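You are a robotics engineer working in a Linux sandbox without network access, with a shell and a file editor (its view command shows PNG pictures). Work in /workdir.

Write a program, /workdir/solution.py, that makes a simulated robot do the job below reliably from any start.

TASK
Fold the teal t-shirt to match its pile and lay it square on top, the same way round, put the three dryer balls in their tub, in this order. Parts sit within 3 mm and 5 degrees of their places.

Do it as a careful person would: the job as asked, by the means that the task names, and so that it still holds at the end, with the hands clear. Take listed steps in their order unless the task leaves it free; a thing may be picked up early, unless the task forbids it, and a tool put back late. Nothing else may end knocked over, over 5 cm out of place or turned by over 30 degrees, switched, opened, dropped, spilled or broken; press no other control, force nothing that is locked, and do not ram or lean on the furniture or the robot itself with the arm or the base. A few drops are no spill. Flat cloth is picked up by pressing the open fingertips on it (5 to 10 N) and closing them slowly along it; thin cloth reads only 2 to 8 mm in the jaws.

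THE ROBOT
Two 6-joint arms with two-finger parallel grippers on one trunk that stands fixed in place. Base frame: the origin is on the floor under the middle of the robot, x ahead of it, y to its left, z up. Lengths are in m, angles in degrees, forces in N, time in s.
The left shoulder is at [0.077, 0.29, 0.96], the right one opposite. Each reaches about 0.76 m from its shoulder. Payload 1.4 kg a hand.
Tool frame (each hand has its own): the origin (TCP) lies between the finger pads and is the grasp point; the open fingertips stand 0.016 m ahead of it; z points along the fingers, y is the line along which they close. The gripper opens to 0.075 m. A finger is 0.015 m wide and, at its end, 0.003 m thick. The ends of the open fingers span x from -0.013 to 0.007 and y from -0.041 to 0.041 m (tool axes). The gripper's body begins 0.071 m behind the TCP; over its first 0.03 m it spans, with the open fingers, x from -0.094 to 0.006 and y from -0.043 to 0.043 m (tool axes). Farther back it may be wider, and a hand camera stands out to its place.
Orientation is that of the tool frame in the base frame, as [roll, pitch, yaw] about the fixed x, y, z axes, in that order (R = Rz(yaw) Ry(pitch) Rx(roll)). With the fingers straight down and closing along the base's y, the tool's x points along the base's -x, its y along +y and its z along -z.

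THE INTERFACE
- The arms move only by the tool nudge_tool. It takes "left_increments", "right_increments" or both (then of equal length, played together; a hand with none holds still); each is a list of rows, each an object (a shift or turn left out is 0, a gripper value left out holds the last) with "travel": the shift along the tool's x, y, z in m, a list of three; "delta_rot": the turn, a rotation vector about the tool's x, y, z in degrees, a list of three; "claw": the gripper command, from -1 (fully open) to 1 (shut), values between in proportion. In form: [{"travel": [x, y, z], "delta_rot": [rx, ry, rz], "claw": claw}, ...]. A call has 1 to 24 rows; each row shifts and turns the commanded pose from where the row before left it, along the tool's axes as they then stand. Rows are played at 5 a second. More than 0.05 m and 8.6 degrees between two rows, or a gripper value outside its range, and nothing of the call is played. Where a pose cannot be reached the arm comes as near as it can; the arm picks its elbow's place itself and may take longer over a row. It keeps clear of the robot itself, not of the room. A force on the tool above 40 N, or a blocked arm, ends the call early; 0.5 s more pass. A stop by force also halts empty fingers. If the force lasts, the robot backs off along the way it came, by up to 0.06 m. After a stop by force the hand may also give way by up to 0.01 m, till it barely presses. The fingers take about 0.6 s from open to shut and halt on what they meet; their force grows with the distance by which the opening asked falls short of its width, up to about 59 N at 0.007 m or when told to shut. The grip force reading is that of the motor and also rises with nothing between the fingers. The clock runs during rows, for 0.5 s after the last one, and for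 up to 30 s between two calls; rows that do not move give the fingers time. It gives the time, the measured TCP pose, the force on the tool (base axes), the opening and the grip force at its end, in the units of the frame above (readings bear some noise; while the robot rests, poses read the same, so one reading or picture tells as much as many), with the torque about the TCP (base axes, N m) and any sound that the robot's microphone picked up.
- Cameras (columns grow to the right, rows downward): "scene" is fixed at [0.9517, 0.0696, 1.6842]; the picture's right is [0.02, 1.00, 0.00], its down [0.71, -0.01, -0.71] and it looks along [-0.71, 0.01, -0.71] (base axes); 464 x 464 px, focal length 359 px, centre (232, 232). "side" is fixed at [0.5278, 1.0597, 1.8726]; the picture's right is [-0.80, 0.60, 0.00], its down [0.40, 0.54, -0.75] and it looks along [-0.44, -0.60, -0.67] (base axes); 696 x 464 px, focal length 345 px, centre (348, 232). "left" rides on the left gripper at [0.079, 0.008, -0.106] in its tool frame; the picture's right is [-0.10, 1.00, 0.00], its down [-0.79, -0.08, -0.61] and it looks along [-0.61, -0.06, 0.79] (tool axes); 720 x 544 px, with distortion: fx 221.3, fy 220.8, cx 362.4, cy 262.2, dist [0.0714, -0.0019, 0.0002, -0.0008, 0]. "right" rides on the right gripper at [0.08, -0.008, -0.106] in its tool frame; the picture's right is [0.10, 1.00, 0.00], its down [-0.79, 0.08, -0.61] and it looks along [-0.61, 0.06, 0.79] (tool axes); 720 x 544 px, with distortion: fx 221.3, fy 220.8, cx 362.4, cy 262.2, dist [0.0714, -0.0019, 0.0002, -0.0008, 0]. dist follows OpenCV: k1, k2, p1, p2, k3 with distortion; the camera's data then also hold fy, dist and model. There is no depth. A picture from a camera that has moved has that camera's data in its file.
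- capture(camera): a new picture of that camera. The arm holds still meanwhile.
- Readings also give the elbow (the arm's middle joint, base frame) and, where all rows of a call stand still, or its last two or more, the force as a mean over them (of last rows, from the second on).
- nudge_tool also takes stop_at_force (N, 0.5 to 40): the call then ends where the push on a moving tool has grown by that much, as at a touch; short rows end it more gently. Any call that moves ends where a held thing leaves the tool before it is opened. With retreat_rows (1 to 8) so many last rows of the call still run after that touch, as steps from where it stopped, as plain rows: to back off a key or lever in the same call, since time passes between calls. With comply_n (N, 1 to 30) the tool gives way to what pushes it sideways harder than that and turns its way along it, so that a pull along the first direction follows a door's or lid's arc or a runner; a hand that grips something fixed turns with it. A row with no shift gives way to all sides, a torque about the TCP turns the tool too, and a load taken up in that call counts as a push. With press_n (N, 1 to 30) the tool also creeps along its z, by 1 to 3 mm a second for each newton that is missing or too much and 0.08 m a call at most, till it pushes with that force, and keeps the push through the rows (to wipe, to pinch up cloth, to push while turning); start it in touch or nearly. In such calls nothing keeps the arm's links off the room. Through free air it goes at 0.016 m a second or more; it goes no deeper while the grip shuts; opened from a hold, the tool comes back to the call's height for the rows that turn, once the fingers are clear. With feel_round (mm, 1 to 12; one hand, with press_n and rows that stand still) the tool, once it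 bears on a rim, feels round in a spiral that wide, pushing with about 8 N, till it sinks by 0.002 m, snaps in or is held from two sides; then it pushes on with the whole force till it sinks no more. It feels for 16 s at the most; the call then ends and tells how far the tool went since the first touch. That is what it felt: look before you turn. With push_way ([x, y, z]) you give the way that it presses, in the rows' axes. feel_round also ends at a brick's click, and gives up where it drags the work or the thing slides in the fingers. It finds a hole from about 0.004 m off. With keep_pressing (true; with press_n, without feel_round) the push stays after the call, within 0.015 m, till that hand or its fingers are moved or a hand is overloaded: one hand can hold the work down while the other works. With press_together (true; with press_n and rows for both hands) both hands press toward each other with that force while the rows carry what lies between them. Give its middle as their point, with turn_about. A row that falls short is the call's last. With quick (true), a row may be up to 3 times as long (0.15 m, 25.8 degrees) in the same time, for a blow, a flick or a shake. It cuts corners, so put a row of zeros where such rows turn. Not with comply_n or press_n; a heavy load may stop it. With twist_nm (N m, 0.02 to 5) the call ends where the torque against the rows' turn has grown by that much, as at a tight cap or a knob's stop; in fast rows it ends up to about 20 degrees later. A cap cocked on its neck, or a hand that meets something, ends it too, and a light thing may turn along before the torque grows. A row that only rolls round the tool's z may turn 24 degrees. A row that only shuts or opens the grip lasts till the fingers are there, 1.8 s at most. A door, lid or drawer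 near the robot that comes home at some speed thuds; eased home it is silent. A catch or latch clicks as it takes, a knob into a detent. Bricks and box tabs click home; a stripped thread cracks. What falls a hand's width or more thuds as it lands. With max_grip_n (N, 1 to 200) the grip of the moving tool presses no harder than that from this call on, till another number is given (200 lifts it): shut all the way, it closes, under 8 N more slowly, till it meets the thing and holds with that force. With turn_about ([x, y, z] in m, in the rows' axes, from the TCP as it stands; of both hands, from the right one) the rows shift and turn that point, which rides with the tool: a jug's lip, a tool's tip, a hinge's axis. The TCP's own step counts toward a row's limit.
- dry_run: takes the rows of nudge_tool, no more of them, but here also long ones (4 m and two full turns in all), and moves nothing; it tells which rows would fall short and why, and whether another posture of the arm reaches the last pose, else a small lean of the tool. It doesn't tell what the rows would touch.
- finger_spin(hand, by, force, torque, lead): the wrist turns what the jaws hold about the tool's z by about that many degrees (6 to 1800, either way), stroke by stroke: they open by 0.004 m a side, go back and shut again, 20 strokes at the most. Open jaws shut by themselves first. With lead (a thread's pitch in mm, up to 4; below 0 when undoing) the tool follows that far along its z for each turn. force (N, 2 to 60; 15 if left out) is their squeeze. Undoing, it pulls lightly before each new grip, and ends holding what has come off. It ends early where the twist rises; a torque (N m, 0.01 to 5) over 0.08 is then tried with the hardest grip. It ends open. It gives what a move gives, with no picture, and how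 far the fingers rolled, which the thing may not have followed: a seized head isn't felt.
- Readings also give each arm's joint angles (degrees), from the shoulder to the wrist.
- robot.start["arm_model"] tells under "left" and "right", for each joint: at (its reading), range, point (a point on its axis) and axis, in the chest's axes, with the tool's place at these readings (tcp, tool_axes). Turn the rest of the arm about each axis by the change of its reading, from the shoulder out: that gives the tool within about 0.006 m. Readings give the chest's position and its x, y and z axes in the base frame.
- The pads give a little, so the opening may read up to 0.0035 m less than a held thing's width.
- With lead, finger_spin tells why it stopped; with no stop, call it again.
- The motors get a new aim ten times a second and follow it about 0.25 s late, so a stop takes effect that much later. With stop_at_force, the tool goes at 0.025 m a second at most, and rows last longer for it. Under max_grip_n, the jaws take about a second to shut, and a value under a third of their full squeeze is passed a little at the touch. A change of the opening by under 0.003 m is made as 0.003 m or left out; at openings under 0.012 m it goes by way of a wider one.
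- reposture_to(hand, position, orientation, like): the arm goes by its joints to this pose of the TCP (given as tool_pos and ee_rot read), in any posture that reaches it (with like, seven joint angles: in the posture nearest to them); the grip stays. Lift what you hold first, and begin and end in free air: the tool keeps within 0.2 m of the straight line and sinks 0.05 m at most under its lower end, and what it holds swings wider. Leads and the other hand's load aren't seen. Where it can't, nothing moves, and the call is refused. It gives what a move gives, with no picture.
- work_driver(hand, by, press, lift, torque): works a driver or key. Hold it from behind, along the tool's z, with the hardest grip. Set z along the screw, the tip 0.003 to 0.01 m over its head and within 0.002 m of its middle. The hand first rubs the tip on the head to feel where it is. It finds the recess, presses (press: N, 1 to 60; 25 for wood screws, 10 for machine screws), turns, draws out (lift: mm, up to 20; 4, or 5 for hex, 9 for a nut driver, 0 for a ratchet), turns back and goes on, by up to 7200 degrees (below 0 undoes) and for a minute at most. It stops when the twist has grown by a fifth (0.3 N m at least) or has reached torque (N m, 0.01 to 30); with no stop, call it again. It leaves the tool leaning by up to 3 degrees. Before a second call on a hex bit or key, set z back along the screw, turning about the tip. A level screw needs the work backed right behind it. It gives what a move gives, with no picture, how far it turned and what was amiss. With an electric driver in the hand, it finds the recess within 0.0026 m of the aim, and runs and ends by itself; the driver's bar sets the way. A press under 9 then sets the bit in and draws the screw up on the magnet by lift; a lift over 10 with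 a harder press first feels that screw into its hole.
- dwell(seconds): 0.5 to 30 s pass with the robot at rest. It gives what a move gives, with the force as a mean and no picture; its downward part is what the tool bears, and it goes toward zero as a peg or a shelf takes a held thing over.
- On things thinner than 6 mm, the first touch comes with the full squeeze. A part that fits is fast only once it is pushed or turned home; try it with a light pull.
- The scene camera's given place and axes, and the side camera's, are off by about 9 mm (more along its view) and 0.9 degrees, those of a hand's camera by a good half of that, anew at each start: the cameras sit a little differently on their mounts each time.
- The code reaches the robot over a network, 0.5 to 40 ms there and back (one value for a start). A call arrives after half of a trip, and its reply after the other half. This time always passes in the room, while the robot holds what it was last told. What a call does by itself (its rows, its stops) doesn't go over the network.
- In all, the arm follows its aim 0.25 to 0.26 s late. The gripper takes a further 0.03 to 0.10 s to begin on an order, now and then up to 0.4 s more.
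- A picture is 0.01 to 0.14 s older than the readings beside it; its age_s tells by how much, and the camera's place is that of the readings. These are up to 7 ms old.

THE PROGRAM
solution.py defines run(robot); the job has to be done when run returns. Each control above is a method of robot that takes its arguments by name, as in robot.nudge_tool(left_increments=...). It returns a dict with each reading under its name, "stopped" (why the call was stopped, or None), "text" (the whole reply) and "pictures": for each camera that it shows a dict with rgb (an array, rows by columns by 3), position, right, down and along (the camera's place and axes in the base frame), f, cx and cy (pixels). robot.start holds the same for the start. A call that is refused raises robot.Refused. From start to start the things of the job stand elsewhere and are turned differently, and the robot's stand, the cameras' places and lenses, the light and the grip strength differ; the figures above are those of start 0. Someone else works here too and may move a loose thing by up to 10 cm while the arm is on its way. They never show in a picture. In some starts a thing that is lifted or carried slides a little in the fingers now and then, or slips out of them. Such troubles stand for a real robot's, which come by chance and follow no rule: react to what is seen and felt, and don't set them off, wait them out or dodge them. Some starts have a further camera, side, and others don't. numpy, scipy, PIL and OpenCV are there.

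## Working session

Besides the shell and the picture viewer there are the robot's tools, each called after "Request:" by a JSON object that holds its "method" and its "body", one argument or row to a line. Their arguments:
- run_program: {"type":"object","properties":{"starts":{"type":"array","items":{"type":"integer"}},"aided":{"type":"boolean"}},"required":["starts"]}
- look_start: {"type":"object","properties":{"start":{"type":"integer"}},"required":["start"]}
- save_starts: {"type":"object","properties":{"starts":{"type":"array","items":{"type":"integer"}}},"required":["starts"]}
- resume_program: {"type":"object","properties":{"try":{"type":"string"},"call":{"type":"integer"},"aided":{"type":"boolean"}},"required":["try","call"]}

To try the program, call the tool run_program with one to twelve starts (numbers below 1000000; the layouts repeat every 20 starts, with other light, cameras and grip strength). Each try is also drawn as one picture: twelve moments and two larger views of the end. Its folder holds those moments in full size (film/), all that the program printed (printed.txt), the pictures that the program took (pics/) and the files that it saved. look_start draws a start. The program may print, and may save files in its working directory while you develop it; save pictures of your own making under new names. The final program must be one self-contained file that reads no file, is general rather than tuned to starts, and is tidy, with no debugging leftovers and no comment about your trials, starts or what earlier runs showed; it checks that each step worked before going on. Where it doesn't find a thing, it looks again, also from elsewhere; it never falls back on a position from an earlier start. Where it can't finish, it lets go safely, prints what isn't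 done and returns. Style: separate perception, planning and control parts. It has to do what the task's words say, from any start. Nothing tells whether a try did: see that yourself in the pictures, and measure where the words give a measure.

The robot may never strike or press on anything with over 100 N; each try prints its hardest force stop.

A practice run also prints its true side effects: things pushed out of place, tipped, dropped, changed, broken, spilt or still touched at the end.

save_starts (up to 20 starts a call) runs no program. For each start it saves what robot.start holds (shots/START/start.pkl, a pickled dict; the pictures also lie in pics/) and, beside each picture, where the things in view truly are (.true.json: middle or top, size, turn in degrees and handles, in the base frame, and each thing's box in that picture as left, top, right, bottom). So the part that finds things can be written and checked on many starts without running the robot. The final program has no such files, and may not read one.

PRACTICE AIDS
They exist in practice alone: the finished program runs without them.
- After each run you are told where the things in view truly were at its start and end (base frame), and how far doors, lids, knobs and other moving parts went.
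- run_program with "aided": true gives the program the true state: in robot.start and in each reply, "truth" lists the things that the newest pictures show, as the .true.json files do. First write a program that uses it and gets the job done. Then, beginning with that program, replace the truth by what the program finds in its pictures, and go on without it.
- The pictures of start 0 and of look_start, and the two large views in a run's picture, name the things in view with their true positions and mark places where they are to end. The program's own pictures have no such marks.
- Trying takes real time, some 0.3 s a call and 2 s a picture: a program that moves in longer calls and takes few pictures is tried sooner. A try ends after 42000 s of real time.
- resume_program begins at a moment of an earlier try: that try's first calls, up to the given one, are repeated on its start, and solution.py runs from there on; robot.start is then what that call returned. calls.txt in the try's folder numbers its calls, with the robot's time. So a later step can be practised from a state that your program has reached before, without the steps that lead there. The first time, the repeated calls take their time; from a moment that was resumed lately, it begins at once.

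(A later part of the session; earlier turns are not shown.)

```bash
cd /workdir && cat src/32_plans.py src/30_motion.py
```

```text
# ======================================================================================
# Planning: where to take hold of the shirt, and where to carry it
# ======================================================================================

PINCH_OPENING, PINCH_LEAN = 0.044, 39.0
CORNER_ROOM, LEAST_SPAN = 0.015, 0.152  # of the grips at an end of the narrow shirt: from its sides, and from each other
END_LEAN = 24.0  # of the hands at these grips, away from each other
SHOULDER_BITE, FOLD_BITE = 0.028, 0.03
EASY_REACH = 0.595  # from a shoulder, within which the fingers stand steep enough to pinch well
ARC = ((0.2, 0.47), (0.5, 0.85), (0.8, 0.51), (1.0, 0.0))  # shares of a fold's stroke, and heights in half strokes
HALF_ARC = ((0.13, 0.36), (0.32, 0.68), (0.47, 0.82), (0.56, 0.8))
HALF_ARC_SWAYS = (6.0, 14.0, 22.0, 27.0)  # that keep the right hand clear of the left arm along it
SIDE = {"left": -1, "right": 1}  # the sign of a hand's side, across a shirt whose collar is toward the robot


@dataclass
class Grip:
    """A pinch at the cloth's outline: one finger goes on the cloth, a bite inward from the edge."""
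    edge: np.ndarray
    inward: np.ndarray
    bite: float = 0.026
    like: Rotation = None
    straight: bool = False  # whether the edge runs on to both sides, so that only its distance can be seen
    opening: float = PINCH_OPENING

    def middle(self, table, turn=None):
        """The place midway between the open fingers, both of which must come down on the table."""
        jaws = self.inward if turn is None else unit(turn.apply([0, 1, 0])[:2])
        middle = self.edge + self.bite * self.inward - jaws * np.sign(jaws @ self.inward) * self.opening / 2
        margin = np.abs(jaws) * self.opening / 2 + 0.017
        return np.array([max(middle[0], table.near + margin[0]), min(middle[1], table.left - margin[1])])


def grip_near(cloth, place, **options):
    """A grip at the point of the outline nearest to a place."""
    rim, places = cloth.rim, cloth.places
    edge = rim[np.linalg.norm(rim - place, axis=1).argmin()]
    return Grip(edge, unit(places[np.linalg.norm(places - edge, axis=1) < 0.04].mean(0) - edge), **options)


def grip_at_tip(cloth, place, outward, radius=0.06, **options):
    """A grip at the point that sticks out farthest along outward, near a place."""
    rim = cloth.rim
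    apart = np.linalg.norm(rim - place, axis=1)
    rim = rim[apart < max(radius, apart.min() + 0.02)]
    height = rim @ unit(outward)
    return grip_near(cloth, rim[height > height.max() - 0.004].mean(0), **options)


def grip_along(cloth, place, outward, **options):
    """A grip where the line from a place along outward last leaves the cloth."""
    offsets = cloth.rim - place
    edge = cloth.rim[(offsets @ outward - 10 * (np.abs(offsets @ left_of(outward)) - 0.002).clip(0)).argmax()]
    return Grip(edge, -outward, **options)


def grips_at_tips(cloth, place, count):
    """Grips at points that stick out far from a place, well apart, the farthest first."""
    rim, grips = cloth.rim, []
    while len(rim) and len(grips) < count:
        tip = rim[np.linalg.norm(rim - place, axis=1).argmax()]
        grips.append(grip_at_tip(cloth, tip, tip - place, 0.02))
        rim = rim[np.linalg.norm(rim - tip, axis=1) > 0.05]
    return grips


def grip_at_corner(cloth, spread, corner):
    return grip_at_tip(cloth, spread.place(corner), spread.way_at(corner, (np.sign(corner[0]), -1)))


def hem_grips(cloth, body, side):
    """Grips at one side of the shirt, a little above its hem corner; the lowest in easy reach first."""
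    outward = side * left_of(body.way)
    corner = grip_at_tip(cloth, body.place(-body.length / 2, side * HEM[0]), outward - body.way, 0.12).edge
    grips = [grip_along(cloth, body.place(body.local(corner)[0] + up, 0), outward, bite=0.024) for up in np.arange(0.036, 0.12, 0.008)]
    return sorted(grips, key=lambda grip: max(distance(grip.edge, SHOULDER["left"][:2]), EASY_REACH))


@dataclass
class Laying:
    """How the shirt is hung and laid from one kind of hold."""
    depth: float  # to which it hangs
    widest: float  # that the hands are drawn apart
    side: float  # where they go, left of the board
    end: float  # where they end, beyond the table's near edge
    slide: float  # how far they move on while its low end comes down; if but little, that end dips below the table's edge
    held: float = None  # how far above the hem both hands hold it


BY_TIPS = Laying(0.36, 0.56, 0.34, 0.355, 0.09)
BY_SLEEVES = Laying(0.41, 0.39, 0.31, 0.455, 0.09, 0.4)
BY_HEM = Laying(0.47, 0.335, 0.27, 0.4, 0.012, 0.0)


def holds_for(cloth, spread):
    """Grips by hand from which a laid shirt will hang more open, each with its laying, the best first."""
    def at_shoulder(across):
        point = shoulder_line(across)
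        return point, grip_near(cloth, spread.place(point), bite=0.022), 0.01

    def at_sleeve_tip(side):
        point = np.array(SLEEVE_TIP) * (side, 1)
        return point, grip_at_tip(cloth, spread.place(point), spread.way_at(point, (side, 0.2)), 0.04), 0.0

    corners = [(point, grip_at_corner(cloth, spread, point), 0.04) for point in HEM_CORNERS]
    pairs = [(corners, BY_HEM)]
    pairs += [((at_shoulder(-across), at_shoulder(across)),
               replace(BY_SLEEVES, depth=shoulder_line(across)[1] + 0.01, widest=2 * across + 0.01))
              for across in (0.19, 0.16, 0.22, 0.13)]
    pairs += [((corner, at_sleeve_tip(-np.sign(corner[0][0]))), BY_TIPS) for corner in corners]
    for pair, laying in pairs if spread.overlap > 0.68 else []:
        grips = sorted((grip for _, grip, _ in pair), key=lambda grip: -grip.edge[1])
        astray = 0.11 if laying == BY_HEM and spread.lies_open() else 0.07
        if grips[0].edge[1] - grips[1].edge[1] > 0.1 and all(
                spread.clearance(point) > least and distance(grip.edge, spread.place(point)) < astray for point, grip, least in pair):
            yield {hand: [grip] for hand, grip in zip(HANDS, grips)}, laying


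def wearers_right(cloth):
    """The side, across an open body, that is on the wearer's right. The left hand must hold it to lay the shirt front down."""
    return 1 if cloth.shows_print else -1


def grips_to_start_over(cloth, spread):
    """Grips for the left hand at the wearer's right hem corner if the body lies open, else at the tip that the right hand held."""
    if not spread.lies_open():
        return [grip_at_tip(cloth, spread.lay.middle - (0, spread.lay.span / 2), (0.3, -1.0))]
    body, side = spread.outline(), wearers_right(cloth)
    corner = max(HEM_CORNERS, key=lambda corner: side * body.local(spread.place(corner))[1])
    return [grip_at_corner(cloth, spread, corner)] + hem_grips(cloth, body, side)


def sleeve_grip(cloth, body, side):
    """A grip at the end of a sleeve, the jaws across the shirt."""
    outward = side * left_of(body.way)
    tip = body.place(SLEEVE_TIP[1] - body.length / 2, side * SLEEVE_TIP[0])
    return replace(grip_at_tip(cloth, tip, outward + 0.15 * body.way, 0.12), inward=-outward)


def end_grips(cloth, box, bite):
    """Grips, by hand, beside the corners at the near end of a narrow shirt, the hands back to back."""
    box = replace(box, way=box.way * np.sign(box.way[0]))
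    along, across = box.local(cloth.places).T
    right, left = np.quantile(across[np.abs(along + box.length / 2 - 0.055) < 0.02], [0.005, 0.995])
    span = max(left - right - 2 * CORNER_ROOM, LEAST_SPAN)
    return {hand: [grip_along(cloth, box.place(0, (left + right - SIDE[hand] * span) / 2), -box.way, bite=bite, straight=True,
                              opening=bite + 0.016, like=attitude(heading_of(box.way) + 85 * SIDE[hand], END_LEAN))]
            for hand in HANDS}


def levelled(told, seen):
    """The attitude to tell a hand so that its jaws stand level, when it was told one attitude and is seen in another."""
    jaws = seen.apply([0, 1, 0])
    return Rotation.from_rotvec(-np.clip(np.arcsin(jaws[2]), -0.11, 0.11) * unit(np.cross(jaws, [0, 0, 1]))) * told


def give_at(hand, place):
    """About how far an arm gives way upward for each newton that it presses with at this place."""
    return np.interp(distance(place[:2], SHOULDER[hand][:2]), (0.22, 0.3, 0.38, 0.45, 0.62), (0.0007, 0.0013, 0.0023, 0.003, 0.0045))


def creep_at(hand, place):
    """About how the fingertips slide outward when a stretched arm presses at this place."""
    out = place[:2] - SHOULDER[hand][:2]
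    return at(unit(out) * np.interp(np.linalg.norm(out), (0.43, 0.53, 0.57, 0.65), (0.0, 0.009, 0.018, 0.024)), 0.0)


def fold_stroke(reach, line):
    """How far an edge that lies this far from the middle line must be carried for its fold to lie on a line nearer to it."""
    return 2 * (reach - line) - 0.012


def fold_arc(start, end, base, drop, arc=ARC):
    """Places that carry a pinched edge over to the far side of a fold without dragging what lies flat."""
    half = distance(start, end) / 2
    return [at(start + share * (end - start), base + max(half * height, drop)) for share, height in arc]


def carry_pose(hand, tip, heading, lean, sway, floor, obstacles):
    """A pose with the fingertips at tip and the fingers about down at this heading, as far as reach and room allow.

    The hand leans back from its fingers by lean, and to the robot's right by sway."""
    out = bearing(hand, tip)
    wish = Rotation.from_euler("x", sway, degrees=True) * attitude(out + np.clip(wrap(heading - out), -95, 95), lean)
    place = tip - fingertip_offset(wish.as_matrix())
    for _ in range(2):
        turn = lean_into_reach(hand, place[None], Rotation.concatenate([wish]))[0]
        place = tip - fingertip_offset(turn.as_matrix())
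    if room_for(place, turn.as_matrix(), floor, obstacles) > 0.012:
        return place, wish
    for turn in rank_attitudes(hand, tip, floor, obstacles, like=turn, tilt=90, above=0.03):
        return tip - fingertip_offset(turn.as_matrix()), turn
    raise Trouble(f"the {hand} hand has no room at {tip.round(2)}")


def pair_places(middle, span, way, height):
    """Places of both hands, span apart and square to a way, the left hand on its left."""
    return {hand: at(middle - SIDE[hand] * left_of(way) * span / 2, height) for hand in HANDS}


# ======================================================================================
# Planning: the balls
# ======================================================================================

def ball_spheres(balls):
    return [np.r_[ball, BALL_RADIUS] for ball in balls]


def rim_spheres(tub):
    corners = tub.corners(-0.01)
    return [np.r_[place, tub.height - 0.012, 0.012] for first, second in zip(corners, np.roll(corners, 1, axis=0))
            for place in np.linspace(first, second, 5, endpoint=False)]


def free_spots(tub, inside):
    """Places over the tub at which to let a ball go, those clear of the balls in it and near the robot first."""
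    spread = tub.width / 2 - BALL_RADIUS - 0.014
    spots = [tub.place(along, across) for along in (-spread, 0, spread) for across in (-spread, spread, 0)]
    return sorted(spots, key=lambda spot: -min([distance(spot, ball[:2]) for ball in inside] + [2.2 * BALL_RADIUS]))


# ======================================================================================
# Planning: what the arms can reach, and the rows that take them there
# ======================================================================================

SHOULDER = {"left": np.array([0.06, 0.3, 0.96]), "right": np.array([0.06, -0.3, 0.96])}
UPPER_ARM, FOREARM, WRIST_LINK = 0.264, 0.252, 0.074
WRIST_IN_TOOL = np.array([-0.0434, 0.0, -0.1666])
CHEST_FRONT, CHEST_TOP = 0.125, 0.97
ROW_TIME = 0.2
# Spheres (x, y, z, radius in the tool frame) that enclose the camera, the gripper's body and the wrist.
HAND_SPHERES = np.array([[0.079, 0, -0.110, 0.026], [-0.066, 0.02, -0.092, 0.030], [-0.066, -0.02, -0.092, 0.030],
                         [-0.020, 0.02, -0.092, 0.030], [-0.020, -0.02, -0.092, 0.030],
                         [-0.043, 0, -0.160, 0.042], [-0.043, 0, -0.230, 0.042]])


def bearing(hand, place):
    place = np.asarray(place)
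    return np.degrees(np.arctan2(place[..., 1] - SHOULDER[hand][1], place[..., 0] - SHOULDER[hand][0]))


def reach_margin(hand, places, axes):
    """Room, in about degrees, that the joints have left at these tool poses; below 0 out of reach."""
    wrist = places + axes @ WRIST_IN_TOOL - SHOULDER[hand]
    radius = np.hypot(wrist[..., 0], wrist[..., 1])
    out = np.stack([wrist[..., 0] / radius, wrist[..., 1] / radius, np.zeros_like(radius)], -1)
    side = np.cross([0, 0, 1.0], out)
    fingers = axes[..., 2]
    swing = np.arcsin(np.clip((fingers * side).sum(-1), -1, 1))
    pitch = np.arctan2((fingers * out).sum(-1), fingers[..., 2]) % (2 * np.pi)
    forward = radius - 0.02 - WRIST_LINK * np.sin(pitch)
    upward = wrist[..., 2] - WRIST_LINK * np.cos(pitch)
    span = np.hypot(forward, upward)
    elbow = np.arccos(np.clip((span ** 2 - UPPER_ARM ** 2 - FOREARM ** 2) / (2 * UPPER_ARM * FOREARM), -1, 1))
    shoulder = np.arctan2(forward, upward) - np.arctan2(FOREARM * np.sin(elbow), UPPER_ARM + FOREARM * np.cos(elbow))
    link = out * np.sin(pitch)[..., None] + np.array([0, 0, 1.0]) * np.cos(pitch)[..., None]
    unrolled = np.cross(side, link)
    roll = np.arctan2((axes[..., 0] * np.cross(fingers, unrolled)).sum(-1), (axes[..., 0] * unrolled).sum(-1))
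    joints = np.degrees([1.53 - abs(pitch - shoulder - elbow - 0.24), 1.53 - abs(swing), 2.05 - abs(roll),
                         shoulder + 1.5, 2.05 - shoulder, 2.75 - elbow])
    return np.minimum(joints.min(0) - 1.0, (UPPER_ARM + FOREARM - 0.006 - span) * 500)


def hand_spheres(places, axes):
    """Centres of the hand's spheres, shaped (..., sphere, 3)."""
    return np.asarray(places)[..., None, :] + np.swapaxes(axes @ HAND_SPHERES[:, :3].T, -1, -2)


def hand_body(place, turn):
    """The hand as an obstacle: spheres (x, y, z, radius)."""
    return list(np.column_stack([hand_spheres(place, turn.as_matrix()), HAND_SPHERES[:, 3]]))


def gap_between_hands(poses):
    """The least gap between the two hands at each of their poses (places, attitudes)."""
    left, right = (hand_spheres(places, turns.as_matrix()) for places, turns in (poses[hand] for hand in HANDS))
    apart = np.linalg.norm(left[..., :, None, :] - right[..., None, :, :], axis=-1)
    return (apart - HAND_SPHERES[:, 3, None] - HAND_SPHERES[:, 3]).min((-1, -2))


def room_for(places, axes, floor, obstacles):
    """The least gap between the hand's body and the floor, the robot's chest or the obstacles (spheres)."""
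    centres, radii = hand_spheres(places, axes), HAND_SPHERES[:, 3]
    gaps = [centres[..., 2] - floor + 0.005, np.maximum(centres[..., 0] - CHEST_FRONT, centres[..., 2] - CHEST_TOP)]
    gaps += [np.linalg.norm(centres - sphere[:3], axis=-1) - sphere[3] for sphere in obstacles]
    return (np.min(gaps, axis=0) - radii).min(-1)


def lean_into_reach(hand, places, wishes):
    """The wished attitudes along a path, each leant out from the shoulder by as little as its reach needs."""
    leans = np.arange(0.0, 131.0, 2.0)
    pivots = -np.stack([-np.sin(np.radians(bearing(hand, places))), np.cos(np.radians(bearing(hand, places))),
                        np.zeros(len(places))], -1)
    turns = Rotation.from_rotvec((pivots[:, None] * leans[:, None]).reshape(-1, 3), degrees=True).as_matrix()
    axes = turns.reshape(len(places), -1, 3, 3) @ wishes.as_matrix()[:, None]
    reachable = reach_margin(hand, places[:, None], axes) > 1.0
    if not reachable.any(1).all():
        raise Trouble(f"the {hand} hand cannot reach {places[~reachable.any(1)][0].round(2)}")
    return Rotation.from_rotvec(pivots * leans[reachable.argmax(1), None], degrees=True) * wishes


def plan_rows(starts, paths, speeds):
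    """Poses, one a row, along paths that the hands go together.

    starts: hand -> (place, attitude, wished attitude); paths: hand -> [(place, wished attitude)];
    speeds: m/s for each leg."""
    shares = np.linspace(0, 1, 13)[1:]
    quick = max(speeds) > 0.24
    steps = np.repeat(speeds, len(shares)) * ROW_TIME
    tracks, durations = {}, np.full(len(steps), 1e-4)
    for hand, path in paths.items():
        place, turn, wish = starts[hand]
        corners = np.array([place] + [point for point, _ in path])
        stations = (np.arange(len(path))[:, None] + shares).ravel()
        places = np.column_stack([np.interp(stations, range(len(corners)), column) for column in corners.T])
        wishes = Slerp(range(len(corners)), Rotation.concatenate([wish] + [w for _, w in path]))(stations)
        turns = Rotation.concatenate([turn, lean_into_reach(hand, places, wishes)])
        places = np.vstack([place, places])
        turned = np.degrees((turns[:-1].inv() * turns[1:]).magnitude())
        durations = np.max([durations, np.linalg.norm(np.diff(places, axis=0), axis=1) / steps,
                            turned / (20.0 if quick else 8.2)], axis=0)
        tracks[hand] = places, turns
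    legs = durations.reshape(len(speeds), -1)
    clock = np.r_[0, np.cumsum(legs * (np.ceil(legs.sum(1) - 0.02).clip(1) / legs.sum(1))[:, None])]
    ticks = np.minimum(np.arange(1, round(clock[-1]) + 1), clock[-1])
    return {hand: (np.column_stack([np.interp(ticks, clock, column) for column in places.T]), Slerp(clock, turns)(ticks))
            for hand, (places, turns) in tracks.items()}, quick


def rows_through(start, places, turns):
    """The steps, in the tool's own axes, from the pose start through these poses."""
    before = Rotation.concatenate([start[1], turns])[:-1].inv()
    travels = before.apply(np.diff(np.vstack([start[0], places]), axis=0))
    return [{"travel": travel.tolist(), "delta_rot": turn.tolist()}
            for travel, turn in zip(travels, (before * turns).as_rotvec(degrees=True))]


def fingertip_offset(axes):
    """From the TCP to the middle of the fingertips' lowest edge."""
    lowest = -0.003 - 0.009 * np.clip(axes[..., 2, 0] / 0.2, -1, 1)
    return axes[..., 0] * lowest[..., None] + axes[..., 2] * 0.016


ATTITUDES = attitude(*[grid.ravel() for grid in np.meshgrid(
    np.arange(-180, 180, 7.5), np.r_[0:46:3, 50:81:6], np.arange(-180, 180, 30.0))])


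def rank_attitudes(hand, tip, floor, obstacles, jaws=None, like=None, tilt=1.0, most_lean=80.0, above=0.07):
    """Attitudes for working with the fingertips at tip, and a little above it: a few different ones, the best first.

    The hand stays clear of the floor and of the obstacles (spheres). Its jaws close about along the heading jaws
    and stand no more than tilt degrees off level; like is an attitude to stay near."""
    turns = ATTITUDES[np.abs(ATTITUDES.as_matrix()[:, 2, 1]) < np.sin(np.radians(tilt)) + 1e-6]
    axes = turns.as_matrix()
    places = tip - fingertip_offset(axes)
    margin = np.minimum(reach_margin(hand, places - [0, 0, 0.012], axes), reach_margin(hand, places + [0, 0, above], axes))
    clearance = room_for(places, axes, floor, obstacles)
    lean, slant = np.degrees(np.arccos(np.clip(-axes[:, 2, 2], -1, 1))), np.degrees(np.arcsin(np.abs(axes[:, 2, 1]).clip(0, 1)))
    roll = wrap(np.degrees(np.arctan2(-axes[:, 1, 0], -axes[:, 0, 0])) - bearing(hand, tip))
    cost = (slant / 25) ** 2 + (roll / 110) ** 4 + 3 / (1 + margin.clip(0)) + 3 * (1 - clearance / 0.035).clip(0) ** 2
    cost += (lean / 25) ** 2 if like is None else (np.degrees((turns * like.inv()).magnitude()) / 15) ** 2
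    if jaws is not None:
        cost += (wrap(np.degrees(np.arctan2(axes[:, 1, 1], axes[:, 0, 1])) - jaws, 180) / 25) ** 2
    cost[(margin < 1.5) | (clearance < 0.012) | (lean > most_lean + 0.5)] = np.inf
    ranked = []
    while np.isfinite(cost.min()) and len(ranked) < 8:
        ranked.append(turns[cost.argmin()])
        cost[np.degrees((turns * ranked[-1].inv()).magnitude()) < 12] = np.inf
    return ranked
```

```bash
cd /workdir && cat src/24_shirt.py src/40_control.py; cat exp/v6.py exp/c2.py
```

```text
# ======================================================================================
# Perception: how the shirt lies
# ======================================================================================

# Half of a t-shirt's pattern: across from its middle line, and up from its hem.
HEM, ARMPIT, CUFF, SLEEVE_TIP = (0.178, 0.0), (0.171, 0.28), (0.211, 0.27), (0.266, 0.355)
SHOULDER_SEAM, NECK, NAPE = (0.149, 0.427), (0.06, 0.475), (0.02, 0.465)
PRINT = (0.0, 0.26)  # the middle of the picture on its front
HALF_PATTERN = np.array([HEM, ARMPIT, CUFF, SLEEVE_TIP, SHOULDER_SEAM, NECK, NAPE])
PATTERN = np.vstack([HALF_PATTERN, HALF_PATTERN[::-1] * (-1, 1)])
HEM_CORNERS = [np.array(HEM) * (side, 1) for side in (-1, 1)]
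PATTERN_GRID = Grid((-0.4, -0.15), (0.4, 0.6), 0.003)


def signed_depth(grid, mask):
    """How far inside the mask each cell is; below 0 outside."""
    return (ndimage.distance_transform_edt(mask) - ndimage.distance_transform_edt(~mask)) * grid.step


PATTERN_DEPTH = signed_depth(PATTERN_GRID, PATTERN_GRID.paint(PATTERN))


def pattern_depth(points):
    return PATTERN_GRID.value(PATTERN_DEPTH, points)


def shoulder_line(across):
    """The point of the pattern's upper outline that lies this far from its middle line."""
    corners = np.array([NAPE, NECK, SHOULDER_SEAM, SLEEVE_TIP])
    return np.array([across, np.interp(abs(across), *corners.T)])


@dataclass
class Lay:
    """How the shirt was put down: midway between the hands, how far apart they were, and where it trails from them."""
    middle: np.ndarray
    span: float
    trail: np.ndarray
    held: float = None  # how far above the hem the hands are thought to have held it, if both held it at one height

    @property
    def axes(self):
        return np.column_stack([left_of(self.trail), self.trail])


@dataclass
class Spread:
    """The pattern laid over the cloth. If doubled, what was beyond the line between the hands has flopped over it."""
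    lay: Lay
    origin: np.ndarray
    heading: float
    shrink: float
    doubled: bool
    overlap: float = 0.0
    doubt: float = 0.0  # what speaks against it, apart from the outline

    @property
    def axes(self):
        return np.column_stack([way_of(self.heading), left_of(way_of(self.heading))])

    def place(self, points):
        local = (np.asarray(points) - self.origin) @ self.axes
        local[..., 1] = (np.abs(local[..., 1]) if self.doubled else local[..., 1]) * self.shrink
        return self.lay.middle + local @ self.lay.axes.T

    def depth(self, local):
        """How far inside the laid pattern places are that are given in the axes of the lay."""
        ahead = pattern_depth(self.origin + local / (1, self.shrink) @ self.axes.T)
        if not self.doubled:
            return ahead
        behind = pattern_depth(self.origin + local / (1, -self.shrink) @ self.axes.T)
        return np.minimum(np.maximum(ahead, behind), local[..., 1] + 0.008)

    def way_at(self, point, way=(0.0, 1.0)):
        """Where a way on the pattern points on the table, at this point of the pattern."""
        return unit(self.place(point) - self.place(point - 0.01 * np.array(way)))

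    def outline(self):
        """The rectangle of the body, its length pointing from the hem to the collar, if it lies in one layer."""
        hem, neck = self.place((0.0, 0.0)), self.place((0.0, NECK[1]))
        return Box((hem + neck) / 2, unit(neck - hem), distance(hem, neck), 2 * HEM[0], 0.0)

    def clearance(self, point):
        """How far a point of the pattern lies clear of the other layer. At the fold the two count as one."""
        local = (np.asarray(point) - self.origin) @ self.axes
        held = distance(np.abs(local), (self.lay.span / 2, 0)) < 0.05
        if not self.doubled or held or abs(local[1]) < 0.03:
            return np.inf
        return -pattern_depth(self.origin + self.axes @ (local * (1, -1)))

    def lies_open(self):
        """Whether the body lies in one layer, along the way that the robot faces."""
        hem = self.place(HEM_CORNERS[0]) - self.place(HEM_CORNERS[1])
        return (self.overlap > 0.78 and self.outline().length > 0.25
                and np.linalg.norm(hem) > 1.8 * HEM[0] and abs(unit(hem)[1]) > 0.92)


def spread_guesses(lay):
    """The ways in which the pattern can be held by two points near its outline that are as far apart as the hands."""
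    rim = Cloth(PATTERN_GRID, PATTERN_DEPTH > 0.018).rim[::4]
    for first in rim:
        apart = np.linalg.norm(rim - first, axis=1) - min(lay.span, 0.5)
        for second in rim[(apart > -0.025) & (apart < 0.04) & (rim[:, 0] + first[0] >= -0.01)]:
            for doubled in (True, False):
                yield Spread(lay, (first + second) / 2, heading_of(second - first), 0.95, doubled)


def find_spread(cloth, lay, guesses=None):
    """The way of laying the pattern over the cloth that best fits its outline, its print and the way it was held."""
    printed = places_of(cloth.grid, cloth.printed).mean(0) if cloth.shows_print else None

    def rate(spread, local, covered):
        inside = np.clip(0.5 + spread.depth(local) / 0.015, 0, 1)
        weights = np.where(np.abs(local[:, 0]) > lay.span / 2 + 0.04, 0.5, 1.0)
        spread.overlap = (weights @ (inside * covered)) / (weights @ (inside + covered - inside * covered))
        spread.doubt = 0.0 if lay.held is None else 0.04 * (abs(spread.origin[1] - lay.held) > 0.15)
        if printed is not None:
            spread.doubt += np.clip(distance(spread.place(PRINT), printed) - 0.04, 0, 0.08)
        return spread

    def probes(step):
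        local = Grid((-0.36, -0.14), (0.36, 0.52), step).points(0)[..., :2].reshape(-1, 2)
        places = lay.middle + local @ lay.axes.T
        seen = cloth.grid.value(cloth.seen, places)
        return local[seen], cloth.grid.value(cloth.mask, places[seen]).astype(float)

    def misfit(spread):
        return spread.doubt - spread.overlap

    coarse, fine = probes(0.02), probes(0.008)
    ranked, results = sorted((rate(guess, *coarse) for guess in guesses or spread_guesses(lay)), key=misfit), []
    for best in [guess for guess in ranked if guess.doubled][:7] + [guess for guess in ranked if not guess.doubled][:4]:
        rate(best, *fine)
        for size in (2, 2, 1, 1, 1, 0.5, 0.5):
            for step in np.vstack([np.eye(4), -np.eye(4)]) * size * (0.005, 0.005, 1.5, 0.015):
                trial = Spread(lay, best.origin + step[:2], best.heading + step[2],
                               float(np.clip(best.shrink + step[3], 0.85, 1.02)), best.doubled)
                best = min(best, rate(trial, *fine), key=misfit)
        results.append(best)
    return min(results, key=misfit)


def find_flat(cloth):
    """The pattern laid over a shirt that lies in one layer, its collar toward the robot."""
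    lay = Lay(cloth.places.mean(0) - (0.24, 0), 0.64, np.array([1.0, 0.0]))
    return find_spread(cloth, lay, [Spread(lay, np.array([0.0, up]), heading, 1.0, False)
                                    for up in np.arange(0.42, 0.52, 0.02) for heading in range(165, 196, 5)])


def find_body(cloth, spread):
    """The rectangle that the body would fill if it lay in one layer, its length pointing to the collar."""
    body = Box(spread.place((0.0, NECK[1])), spread.way_at(np.array([0.0, NECK[1]])), NECK[1], 2 * HEM[0], 0.0)
    along, across = body.local(cloth.places).T
    return replace(body, middle=body.place(np.quantile(along[np.abs(across) < 0.09], 0.998) + 0.002 - body.length / 2, 0))


def length_of(cloth, box):
    """How long the cloth is along the middle of a rectangle."""
    along, across = box.local(cloth.places).T
    return float(np.ptp(np.quantile(along[np.abs(across) < 0.075], [0.004, 0.996])))


def find_strip(cloth, body):
    """The rectangle of a shirt whose sides are folded in, its axis running from the hem to the collar."""
    places = cloth.places
    along = body.local(places)[:, 0]
    low, high = np.quantile(along, [0.003, 0.997])
    way = unit(places[along > high - 0.15].mean(0) - places[along < low + 0.15].mean(0))
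    strip = box_along(places, way, cloth.height)
    low, high = np.quantile(strip.local(places)[:, 0], [0.003, 0.997])
    return replace(strip, middle=strip.place((low + high) / 2, 0), length=high - low + 0.004)


def side_edge(cloth, body, side, low, high):
    """How far the points of the shirt's outline lie from the middle line, on one side and between two heights above the hem."""
    rim = cloth.rim
    rim = rim[cloth.grid.value(cloth.seen, rim + 0.008 * side * left_of(body.way))]
    along, across = body.local(rim).T
    up = along + body.length / 2
    return side * across[(up > low) & (up < high) & (side * across > 0.05)]


def shoulder_edge(cloth, body, side):
    """How far from the middle line the shirt ends beside the shoulder; None if that is not in sight."""
    edge = side_edge(cloth, body, side, 0.32, 0.42)
    return float(np.median(edge)) if len(edge) > 15 else None


def hem_edge(cloth, body, side):
    """How far from the middle line the shirt ends beside its hem."""
    low = body.length - length_of(cloth, body)
    return float(np.quantile(np.r_[side_edge(cloth, body, side, low + 0.015, low + 0.08), 0.05], 0.7))


def find_shift(before, after, cells, reach):
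    """How far the cloth in these cells seems shifted from one sighting to the next, and the share that still differs."""
    cells = cells & after.seen
    if cells.sum() < 400:
        return np.zeros(2), 0.0
    stride = 1 + cells.sum() // 1500
    places, covered = places_of(after.grid, cells)[::stride], after.mask[cells][::stride]
    shifts = Grid((-reach, -reach), (reach, reach)).points(0)[..., :2].reshape(-1, 2)
    misfits = np.array([(before.grid.value(before.mask, places - shift) != covered).mean() for shift in shifts])
    best = (misfits + 0.025 * (shifts ** 2).sum(1) / reach ** 2).argmin()
    return shifts[best], float(misfits[best])


def find_drift(before, after):
    """How far the shirt as a whole has shifted between two sightings, judged by the outline that is left unchanged."""
    band = morph(after.grid, after.mask, cv2.MORPH_GRADIENT, 0.008)
    return find_shift(before, after, band, 0.11)


def find_fold(before, close, body, side):
    """The shoulder_edge in a close sighting, taken relative to the parts of the outline that are as they were before."""
    along, across = np.moveaxis(body.local(close.grid.points(0)), -1, 0)
    unchanged = morph(close.grid, close.mask, cv2.MORPH_GRADIENT, 0.012) & (along > 0) & (side * across < 0.08)
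    shift = find_shift(before, close, unchanged, 0.03)[0]
    return shoulder_edge(close, replace(body, middle=body.middle + shift), side)


# ======================================================================================
# Control: the arms and their fingers
# ======================================================================================

FULL_OPENING = 0.075
MOST_ROWS = 24


def claw_for(opening):
    return float(np.clip(1 - 2 * opening / FULL_OPENING, -1, 1))


class Arms:
    """Moves the hands to places in the base frame, keeping track of the poses they were last told."""

    def __init__(self, robot):
        self.robot = robot
        self.reading = robot.start
        self.aim, self.wish = {}, {}
        self.settled = True
        self.aim_where_they_are(HANDS)

    def place(self, hand):
        return np.array(self.reading[f"{hand}_tool_pos"], float)

    def turn(self, hand):
        return Rotation.from_euler("xyz", self.reading[f"{hand}_ee_rot"], degrees=True)

    def tip(self, hand):
        return self.place(hand) + fingertip_offset(self.turn(hand).as_matrix())

    def heading(self, hand):
        return heading_of(self.turn(hand).apply([0, 1, 0])) - 90

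    def opening(self, hand):
        return self.reading[f"{hand}_gripper_width"]

    def push(self, hand):
        """The upward force on a hand, its joints' friction included."""
        return self.reading[f"{hand}_force"][2]

    def lag(self, hand):
        """How far the hand stands off the place it was told."""
        return self.place(hand) - self.aim[hand][0]

    def aim_where_they_are(self, hands):
        for hand in hands:
            self.aim[hand], self.wish[hand] = (self.place(hand), self.turn(hand)), self.turn(hand)

    def plan(self, paths, speed):
        """Poses, one a row, for paths of places or of (place, attitude); a place alone keeps the attitude."""
        full = {}
        for hand, path in paths.items():
            full[hand], wish = [], self.wish[hand]
            for point in path:
                place, wish = point if isinstance(point, tuple) else (point, wish)
                full[hand].append((np.array(place, float), wish))
        legs = len(next(iter(full.values())))
        poses, quick = plan_rows({hand: (*self.aim[hand], self.wish[hand]) for hand in paths}, full,
                                 np.broadcast_to(speed, legs))
        if gap_between_hands({**self.aim, **poses}).min() < min(0.003, gap_between_hands(self.aim) - 0.003):
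            raise Trouble("the hands would meet")
        return poses, {hand: path[-1][1] for hand, path in full.items()}, quick

    def can_go(self, paths):
        try:
            poses, rows = self.plan(paths, 0.3)[0], {}
            for hand, (places, turns) in poses.items():
                some = np.unique(np.linspace(0, len(places) - 1, MOST_ROWS).round().astype(int))
                rows[f"{hand}_increments"] = rows_through(self.aim[hand], places[some], turns[some])
            return "fall short" not in self.robot.dry_run(**rows)["text"]
        except (Trouble, self.robot.Refused):
            return False

    def move(self, paths, speed=0.5, opening=None, rest=0):
        poses, wishes, quick = self.plan(paths, speed)
        rows = {hand: rows_through(self.aim[hand], *poses[hand]) for hand in poses}
        count = len(next(iter(rows.values())))
        for hand in rows:
            if opening is not None:
                rows[hand][0]["claw"] = claw_for(opening)
            rows[hand] += [{"travel": [0.0, 0.0, 0.0]}] * rest
        for first in range(0, count + rest, MOST_ROWS):
            self.send({hand: rows[hand][first:first + MOST_ROWS] for hand in rows}, **({"quick": True} if quick else {}))
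            last = min(first + MOST_ROWS, count) - 1
            for hand, (places, turns) in poses.items():
                self.aim[hand] = places[last], turns[last]
        self.wish.update(wishes)

    def rise(self, hands, height):
        """Lift hands straight up; if the planner finds no way, as far as they will go."""
        try:
            self.move({hand: [self.aim[hand][0] + (0, 0, min(0.03, height / 2)), self.aim[hand][0] + (0, 0, height)]
                       for hand in hands}, (0.15, 0.45))
        except Trouble:
            for hand in hands:
                back = 0.15 * unit(SHOULDER[hand] - self.place(hand)) * (1, 1, 0)
                with suppress(Trouble):
                    self.send({hand: [{"travel": self.aim[hand][1].inv().apply((back + (0, 0, 1)) * height / 5).tolist()}] * 5})
                self.aim_where_they_are([hand])

    def swing_to(self, hand, place, turn, opening):
        """Take an empty hand to a pose in free air; by its joints if it cannot go straight."""
        try:
            self.move({hand: [(place, turn)]}, 0.7, opening)
        except Trouble:
            self.call(self.robot.reposture_to, [hand], hand=hand, position=[float(value) for value in place],
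                      orientation=turn.as_euler("xyz", degrees=True).tolist(), like=self.robot.start[f"{hand}_joint angles"])
            self.aim[hand], self.wish[hand] = (np.array(place, float), turn), turn
            self.grip([hand], opening)

    def grip(self, hands, opening, **options):
        self.send({hand: [{"claw": claw_for(opening)}] for hand in hands}, **options)

    def settle(self):
        if not self.settled:
            self.reading, self.settled = self.robot.dwell(seconds=0.5), True

    def send(self, rows, **options):
        self.call(self.robot.nudge_tool, rows, **{f"{hand}_increments": rows[hand] for hand in rows}, **options)

    def call(self, control, hands, **arguments):
        try:
            self.reading, self.settled = control(**arguments), False
        except self.robot.Refused as refusal:
            raise Trouble(f"a move was refused: {refusal}") from refusal
        if self.reading["stopped"] or "out of reach" in self.reading["text"]:
            self.aim_where_they_are(hands)
            raise Trouble(self.reading["stopped"] or "a hand fell short of its aim")
MINUTES=140
CUTS=dict(open_up=40,spread_out=62,measure=75,fetch=0,balls=0)
ORDER=list(range(100,112))
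def VARIANTS(n):
    k=ORDER.index(n) if n in ORDER else n%12
    a,b,c=k%2,k//2%2,k//4%2
    return dict(LEAST_MATCH=0.68,SIZE_TOLERANCE=0.09,ACROSS_SWEEP=(0.0,0.03)[a],SWEEP=(0.0,0.025)[b],FOLD_BITE=(0.03,0.04)[a^c],LAST_LEAN=(24.0,10.0)[c^b])
_run=run
VARIANTS=globals().get('VARIANTS',lambda n:{})
def rnd(x):
    if isinstance(x,dict): return {k:rnd(v) for k,v in x.items()}
    if isinstance(x,Box): return 'Box(%s hd %.1f L %.3f W %.3f)'%(rnd(x.middle),heading_of(x.way),x.length,x.width)
    if isinstance(x,Spread): return 'Spread(ov %.3f dbl %d o %s hd %.0f shr %.2f)'%(x.overlap,x.doubled,rnd(x.origin),x.heading,x.shrink)
    if isinstance(x,(list,tuple)): return [rnd(v) for v in x]
    if isinstance(x,(np.ndarray,float,np.floating)): return np.round(np.asarray(x,float),3).tolist()
    return x
def run(robot):
    global print; import builtins; print=builtins.print
    bot=Logged(robot,globals().get('MINUTES',100)); G=globals(); saved=[]; say=print
    def patch(owner,name,new):
        d=owner if isinstance(owner,dict) else None; old=d[name] if d is not None else getattr(owner,name); saved.append((owner,name,old))
        d.__setitem__(name,new) if d is not None else setattr(owner,name,new); return old
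    def shirt():
        t=bot.thing('teal t-shirt') if bot.truth else None
        return t and ((np.array(t[0]['own_corners']+[t[0]['neck']])*1000).round().astype(int).tolist(),t[0].get('top_z'))
    def spy(owner,name,before=None,after=None):
        def new(*a,**k):
            if before: before(*a)
            r=old(*a,**k)
            if after: after(r,*a)
            return r
        new.__name__=name; old=patch(owner,name,new)
    def shots(*a):
        for c in ('scene','side'):
            if c in bot.start['pictures']: bot.capture(camera=c)
    def cutoff(n):
        if (time.time()-bot.t0)/60>G.get('CUTS',{}).get(n,1e9): raise Late()
    V=VARIANTS(bot.number); bot.note('variant',V)
    for k,v in V.items(): patch(G,k,v)
    print=lambda *a:bot.note('PRINT',*a); jobs=[]
    for n in ('open_up','fetch','spread_out','measure','fold_sides','draw_clear','fold_across','stack','check_stack'):
        spy(ShirtJob,n,lambda s,n=n:(cutoff(n),jobs.append(s),bot.note('==',n,'min %.0f'%((time.time()-bot.t0)/60),shirt())))
    spy(Scout,'survey',None,lambda r,s:bot.note(rnd(list(vars(s.table).values())),rnd(s.pile),s.pile.height,rnd(s.tub),bot.truth and bot.thing('folded teal t-shirt')[-1:]))
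    spy(Scout,'shift_at',None,lambda r,s,v,c,g:bot.note('  closer',rnd(g.edge),(r*1000).round().tolist(),'slant %.1f lean %.0f'%(np.degrees(np.arcsin(v.turn.apply([0,1,0])[2])),np.degrees(np.arccos(min(1,-v.turn.apply([0,0,1])[2]))))))
    spy(Handler,'press',None,lambda r,s,p:bot.note('  pressed',[(h,round(s.arms.push(h),1),rnd(s.arms.lag(h)),rnd(s.arms.tip(h)[2])) for h in p]))
    spy(Handler,'pinch',None,lambda r,s,*a:bot.note('  held',rnd(r),[(s.arms.opening(h),round(np.degrees(np.arccos(min(1,-s.arms.turn(h).apply([0,0,1])[2])))),round(s.arms.heading(h))) for h in r],shirt()))
    spy(Handler,'carry',None,lambda r,s,*a:bot.note('  carried',[rnd(list(q.values())) for q in r[:2]+r[2:][-1:]],'at',[rnd(s.arms.tip(h)) for h in r[0]],[s.arms.opening(h) for h in r[0]],shirt()))
    spy(Handler,'hang',None,lambda r,s,l:(shots(),bot.note('  hung',rnd(list(vars(l).values())),rnd(r),shirt())))
    spy(Handler,'let_go',lambda s,*a:s.holding and shots(),lambda r,s,*a:bot.note('  let go',shirt()))
    spy(Handler,'draw',None,lambda r,s,*a:bot.note('  drawn',rnd(a),rnd(s.arms.tip('left')),shirt()))
    spy(ShirtJob,'follow_body',None,lambda r,s:bot.note('  body',rnd(s.body),'shoulders',rnd([shoulder_edge(r,s.body,k) for k in (1,-1)]),'hems',rnd([hem_edge(r,s.body,k) for k in (1,-1)])))
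    spy(G,'find_spread',None,lambda r,c,*a:bot.note('  spread',rnd(r),'print %.1f'%(c.printed.sum()*0.04)))
    spy(G,'find_fold',None,lambda r,*a:bot.note('  fold edge',rnd(r)))
    spy(G,'find_strip',None,lambda r,c,b:bot.note('  strip',rnd(r),'match %.2f'%c.match(r)))
    spy(G,'hem_grips',None,lambda r,c,b,side:bot.note('  hem grip',side,rnd(r[0].edge),'up %.3f'%(b.local(r[0].edge)[0]-b.length/2+length_of(c,b))))
    for n in ('fold_sleeve','fold_whole_side','fold_corner'): spy(ShirtJob,n,lambda s,c,*a,n=n:bot.note('  --',n,rnd(a)))
    spy(Handler,'take_end',None,lambda r,s,*a:bot.note('  took',rnd(r),'span',rnd(s.span())))
    spy(G,'end_grips',lambda c,b,*a:bot.note('  box',rnd(b),'match %.2f length %.3f'%(c.match(b),length_of(c,b))))
    spy(G,'find_body',None,lambda r,c,f:bot.note('  first body',rnd(r),'length %.3f'%length_of(c,r)))
    spy(Scout,'look_at_pile',None,lambda r,s:(shots(),bot.note('  pile',rnd(r))))
    spy(BallJob,'run',lambda s:(shots(),bot.note('== balls',bot.truth and bot.thing('teal t-shirt')),cutoff('balls')),lambda r,s:bot.note('missing',r))
    spy(BallJob,'look',None,lambda r,s:bot.note('  balls',rnd(r),rnd(s.scout.tub),bot.truth and [t['centre'] for t in bot.thing('dryer ball')]))
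    try:
        try: _run(bot)
        except Late:
            bot.note('LATE'); say('late')
    except BaseException: bot.note(traceback.format_exc()); say('failed')
    finally:
        print=say
        for owner,name,old in saved[::-1]: owner.__setitem__(name,old) if isinstance(owner,dict) else setattr(owner,name,old)
    print('min %.0f'%((time.time()-bot.t0)/60))
```

```bash
cd /workdir && ls runs | tail -3; ls runs/021* | head -20; cat tools/steps.sh; cat tools/raw.py; cat tools/fixed.py; cat tools/stacks.py
```

```text
021_start109
021_start110
021_start111
runs/021_start100:
calls.txt
film
film.png
log.pkl
notes.txt
pics
printed.txt
solution.py

runs/021_start101:
calls.txt
film
film.png
log.pkl
notes.txt
pics
printed.txt
solution.py

for d in runs/$1_*; do echo -n "${d##*start}: "; grep -E '==|PRINT' $d/notes.txt | sed -E 's/^[0-9]+ t=[0-9]+ //; s/ \(\[\[.*//; s/== //; s/ min /@/; s/\[\{.*//; s/PRINT //; s/starting over: the (shirt )?/SO:/; s/spread_out/sp/; s/open_up/OPEN/; s/fold_//; s/ None//' | tr '\n' ';' | cut -c1-${2:-520}; echo; done
"raw.py NNN step hand starts..: the hand camera's own pictures of a step's looks, cropped round the shirt"
__name__='x'
exec(open('/workdir/tools/tops.py').read())
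ims=[];L=[]
for n in sys.argv[4:]:
    V=[v for v in cached(f'runs/{sys.argv[1]}_start{n}') if sys.argv[2] in v.stack and v.hand==sys.argv[3] and 'find' in v.stack][-1:]
    for v in V:
        c=np.array([x for x in v.truth if x['name']=='teal t-shirt'][0]['centre']); u=np.clip(v.pixels(c).astype(int),0,(719,543)); r=int(0.2*221/np.linalg.norm(c-v.position)*1.25)
        im=cv2.copyMakeBorder(v.rgb[:,:,::-1],r,r,r,r,0)[u[1]:u[1]+2*r,u[0]:u[0]+2*r]; ims.append(cv2.resize(im,(440,440),interpolation=cv2.INTER_CUBIC)); L.append(n)
mont(ims,4,'view/a.png',1.0,L)
"fixed.py NNN cam count starts..: last fixed-camera shots, cropped round the shirt"
import sys; A=sys.argv[1:]
exec(open('/workdir/tools/offline.py').read())
ims=[];L=[]
for n in A[3:]:
    d=f'runs/{A[0]}_start{n}'; F=iter(sorted([f for f in glob.glob(d+'/pics/*.png') if '/000_' not in f],key=lambda f:int(os.path.basename(f).split('_')[0]))); row=[]; tr=None
    for e in load(d):
        tr=next((t for t in e.get('truth') or [] if t['name']=='teal t-shirt'),tr)
        if e['name']!='capture': continue
        f=next(F)
        if e['args']['camera']!=A[1] or not({'fold_across','stack'}&set(e['stack']) or 'BallJob' in str(e['stack']) or e['stack'][-3:-1]==['new','<lambda>']): continue
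        c=e['cam']; p=(np.array(tr['centre'])-c['position'])@np.array([c['right'],c['down'],c['along']]).T; u=(p[:2]/p[2]*c['f']+(c['cx'],c['cy'])).astype(int); r=int(0.27*c['f']/p[2])
        im=cv2.copyMakeBorder(cv2.imread(f),r,r,r,r,0)[u[1]:u[1]+2*r,u[0]:u[0]+2*r]; row.append((cv2.resize(im,(230,230),interpolation=cv2.INTER_CUBIC),f'{n} {e["n"]}'))
    row=row[-int(A[2]):]; row+=[(np.zeros((230,230,3),np.uint8),'')]*(int(A[2])-len(row))
    ims+=[r[0] for r in row]; L+=[r[1] for r in row]
mont(ims,int(A[2]),'view/a.png',1.0,L)
"stacks.py NNN: strip, packet and stack from above"
__name__='x'
exec(open('/workdir/tools/tops.py').read())
import glob
ims=[];L=[]
def pair(V,step,hand,last=True):
    W=[v for v in V if step in v.stack and v.hand==hand and 'find' in v.stack]
    return (W[-2:] if last else W[:2]) if len(W)>1 else None
def pic(vs,c,h,size=(0.19,0.19),step=0.00125):
    g=Grid(np.array(c)-size,np.array(c)+size,step); im=top(vs,shirt_truth(vs[-1]),g,h); return im,g
for d in sorted(glob.glob(f'runs/{sys.argv[1]}_*')):
    if len(sys.argv)>2 and d.split('start')[1] not in sys.argv[2:]: continue
    V=cached(d); S=pair(V,'check_stack','right'); n=d.split('start')[1]
    if not S: continue
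    A=[v for v in V if v.hand=='left' and 'find' in v.stack and v.n<S[0].n]
    P=A[-2:]; T=[v for v in A if 'stack' not in v.stack][-2:]
    ims+=[pic(T,(0.47,0.21),0.746,(0.28,0.19),0.00184)[0],pic(P,(0.47,0.21),0.756)[0]]
    t=[x for x in S[-1].truth if x['name']=='folded teal t-shirt'] or [x for x in load(d)[0]['truth'] if x['name']=='folded teal t-shirt']
    t=max(t,key=lambda x:x['centre'][2]); im,g=pic(S,t['centre'][:2],0.8)
    b=Box(np.array(t['centre'][:2]),way_of(t['yaw']+90),0.244,0.215,0)
    cv2.polylines(im,[np.array([(np.array(g.shape)-1-g.cell(p))[::-1] for p in b.corners()])],True,(0,255,255),1)
    ims.append(im); L+=[n,'','']
mont(ims,6,'view/a.png',1.0,L)
```

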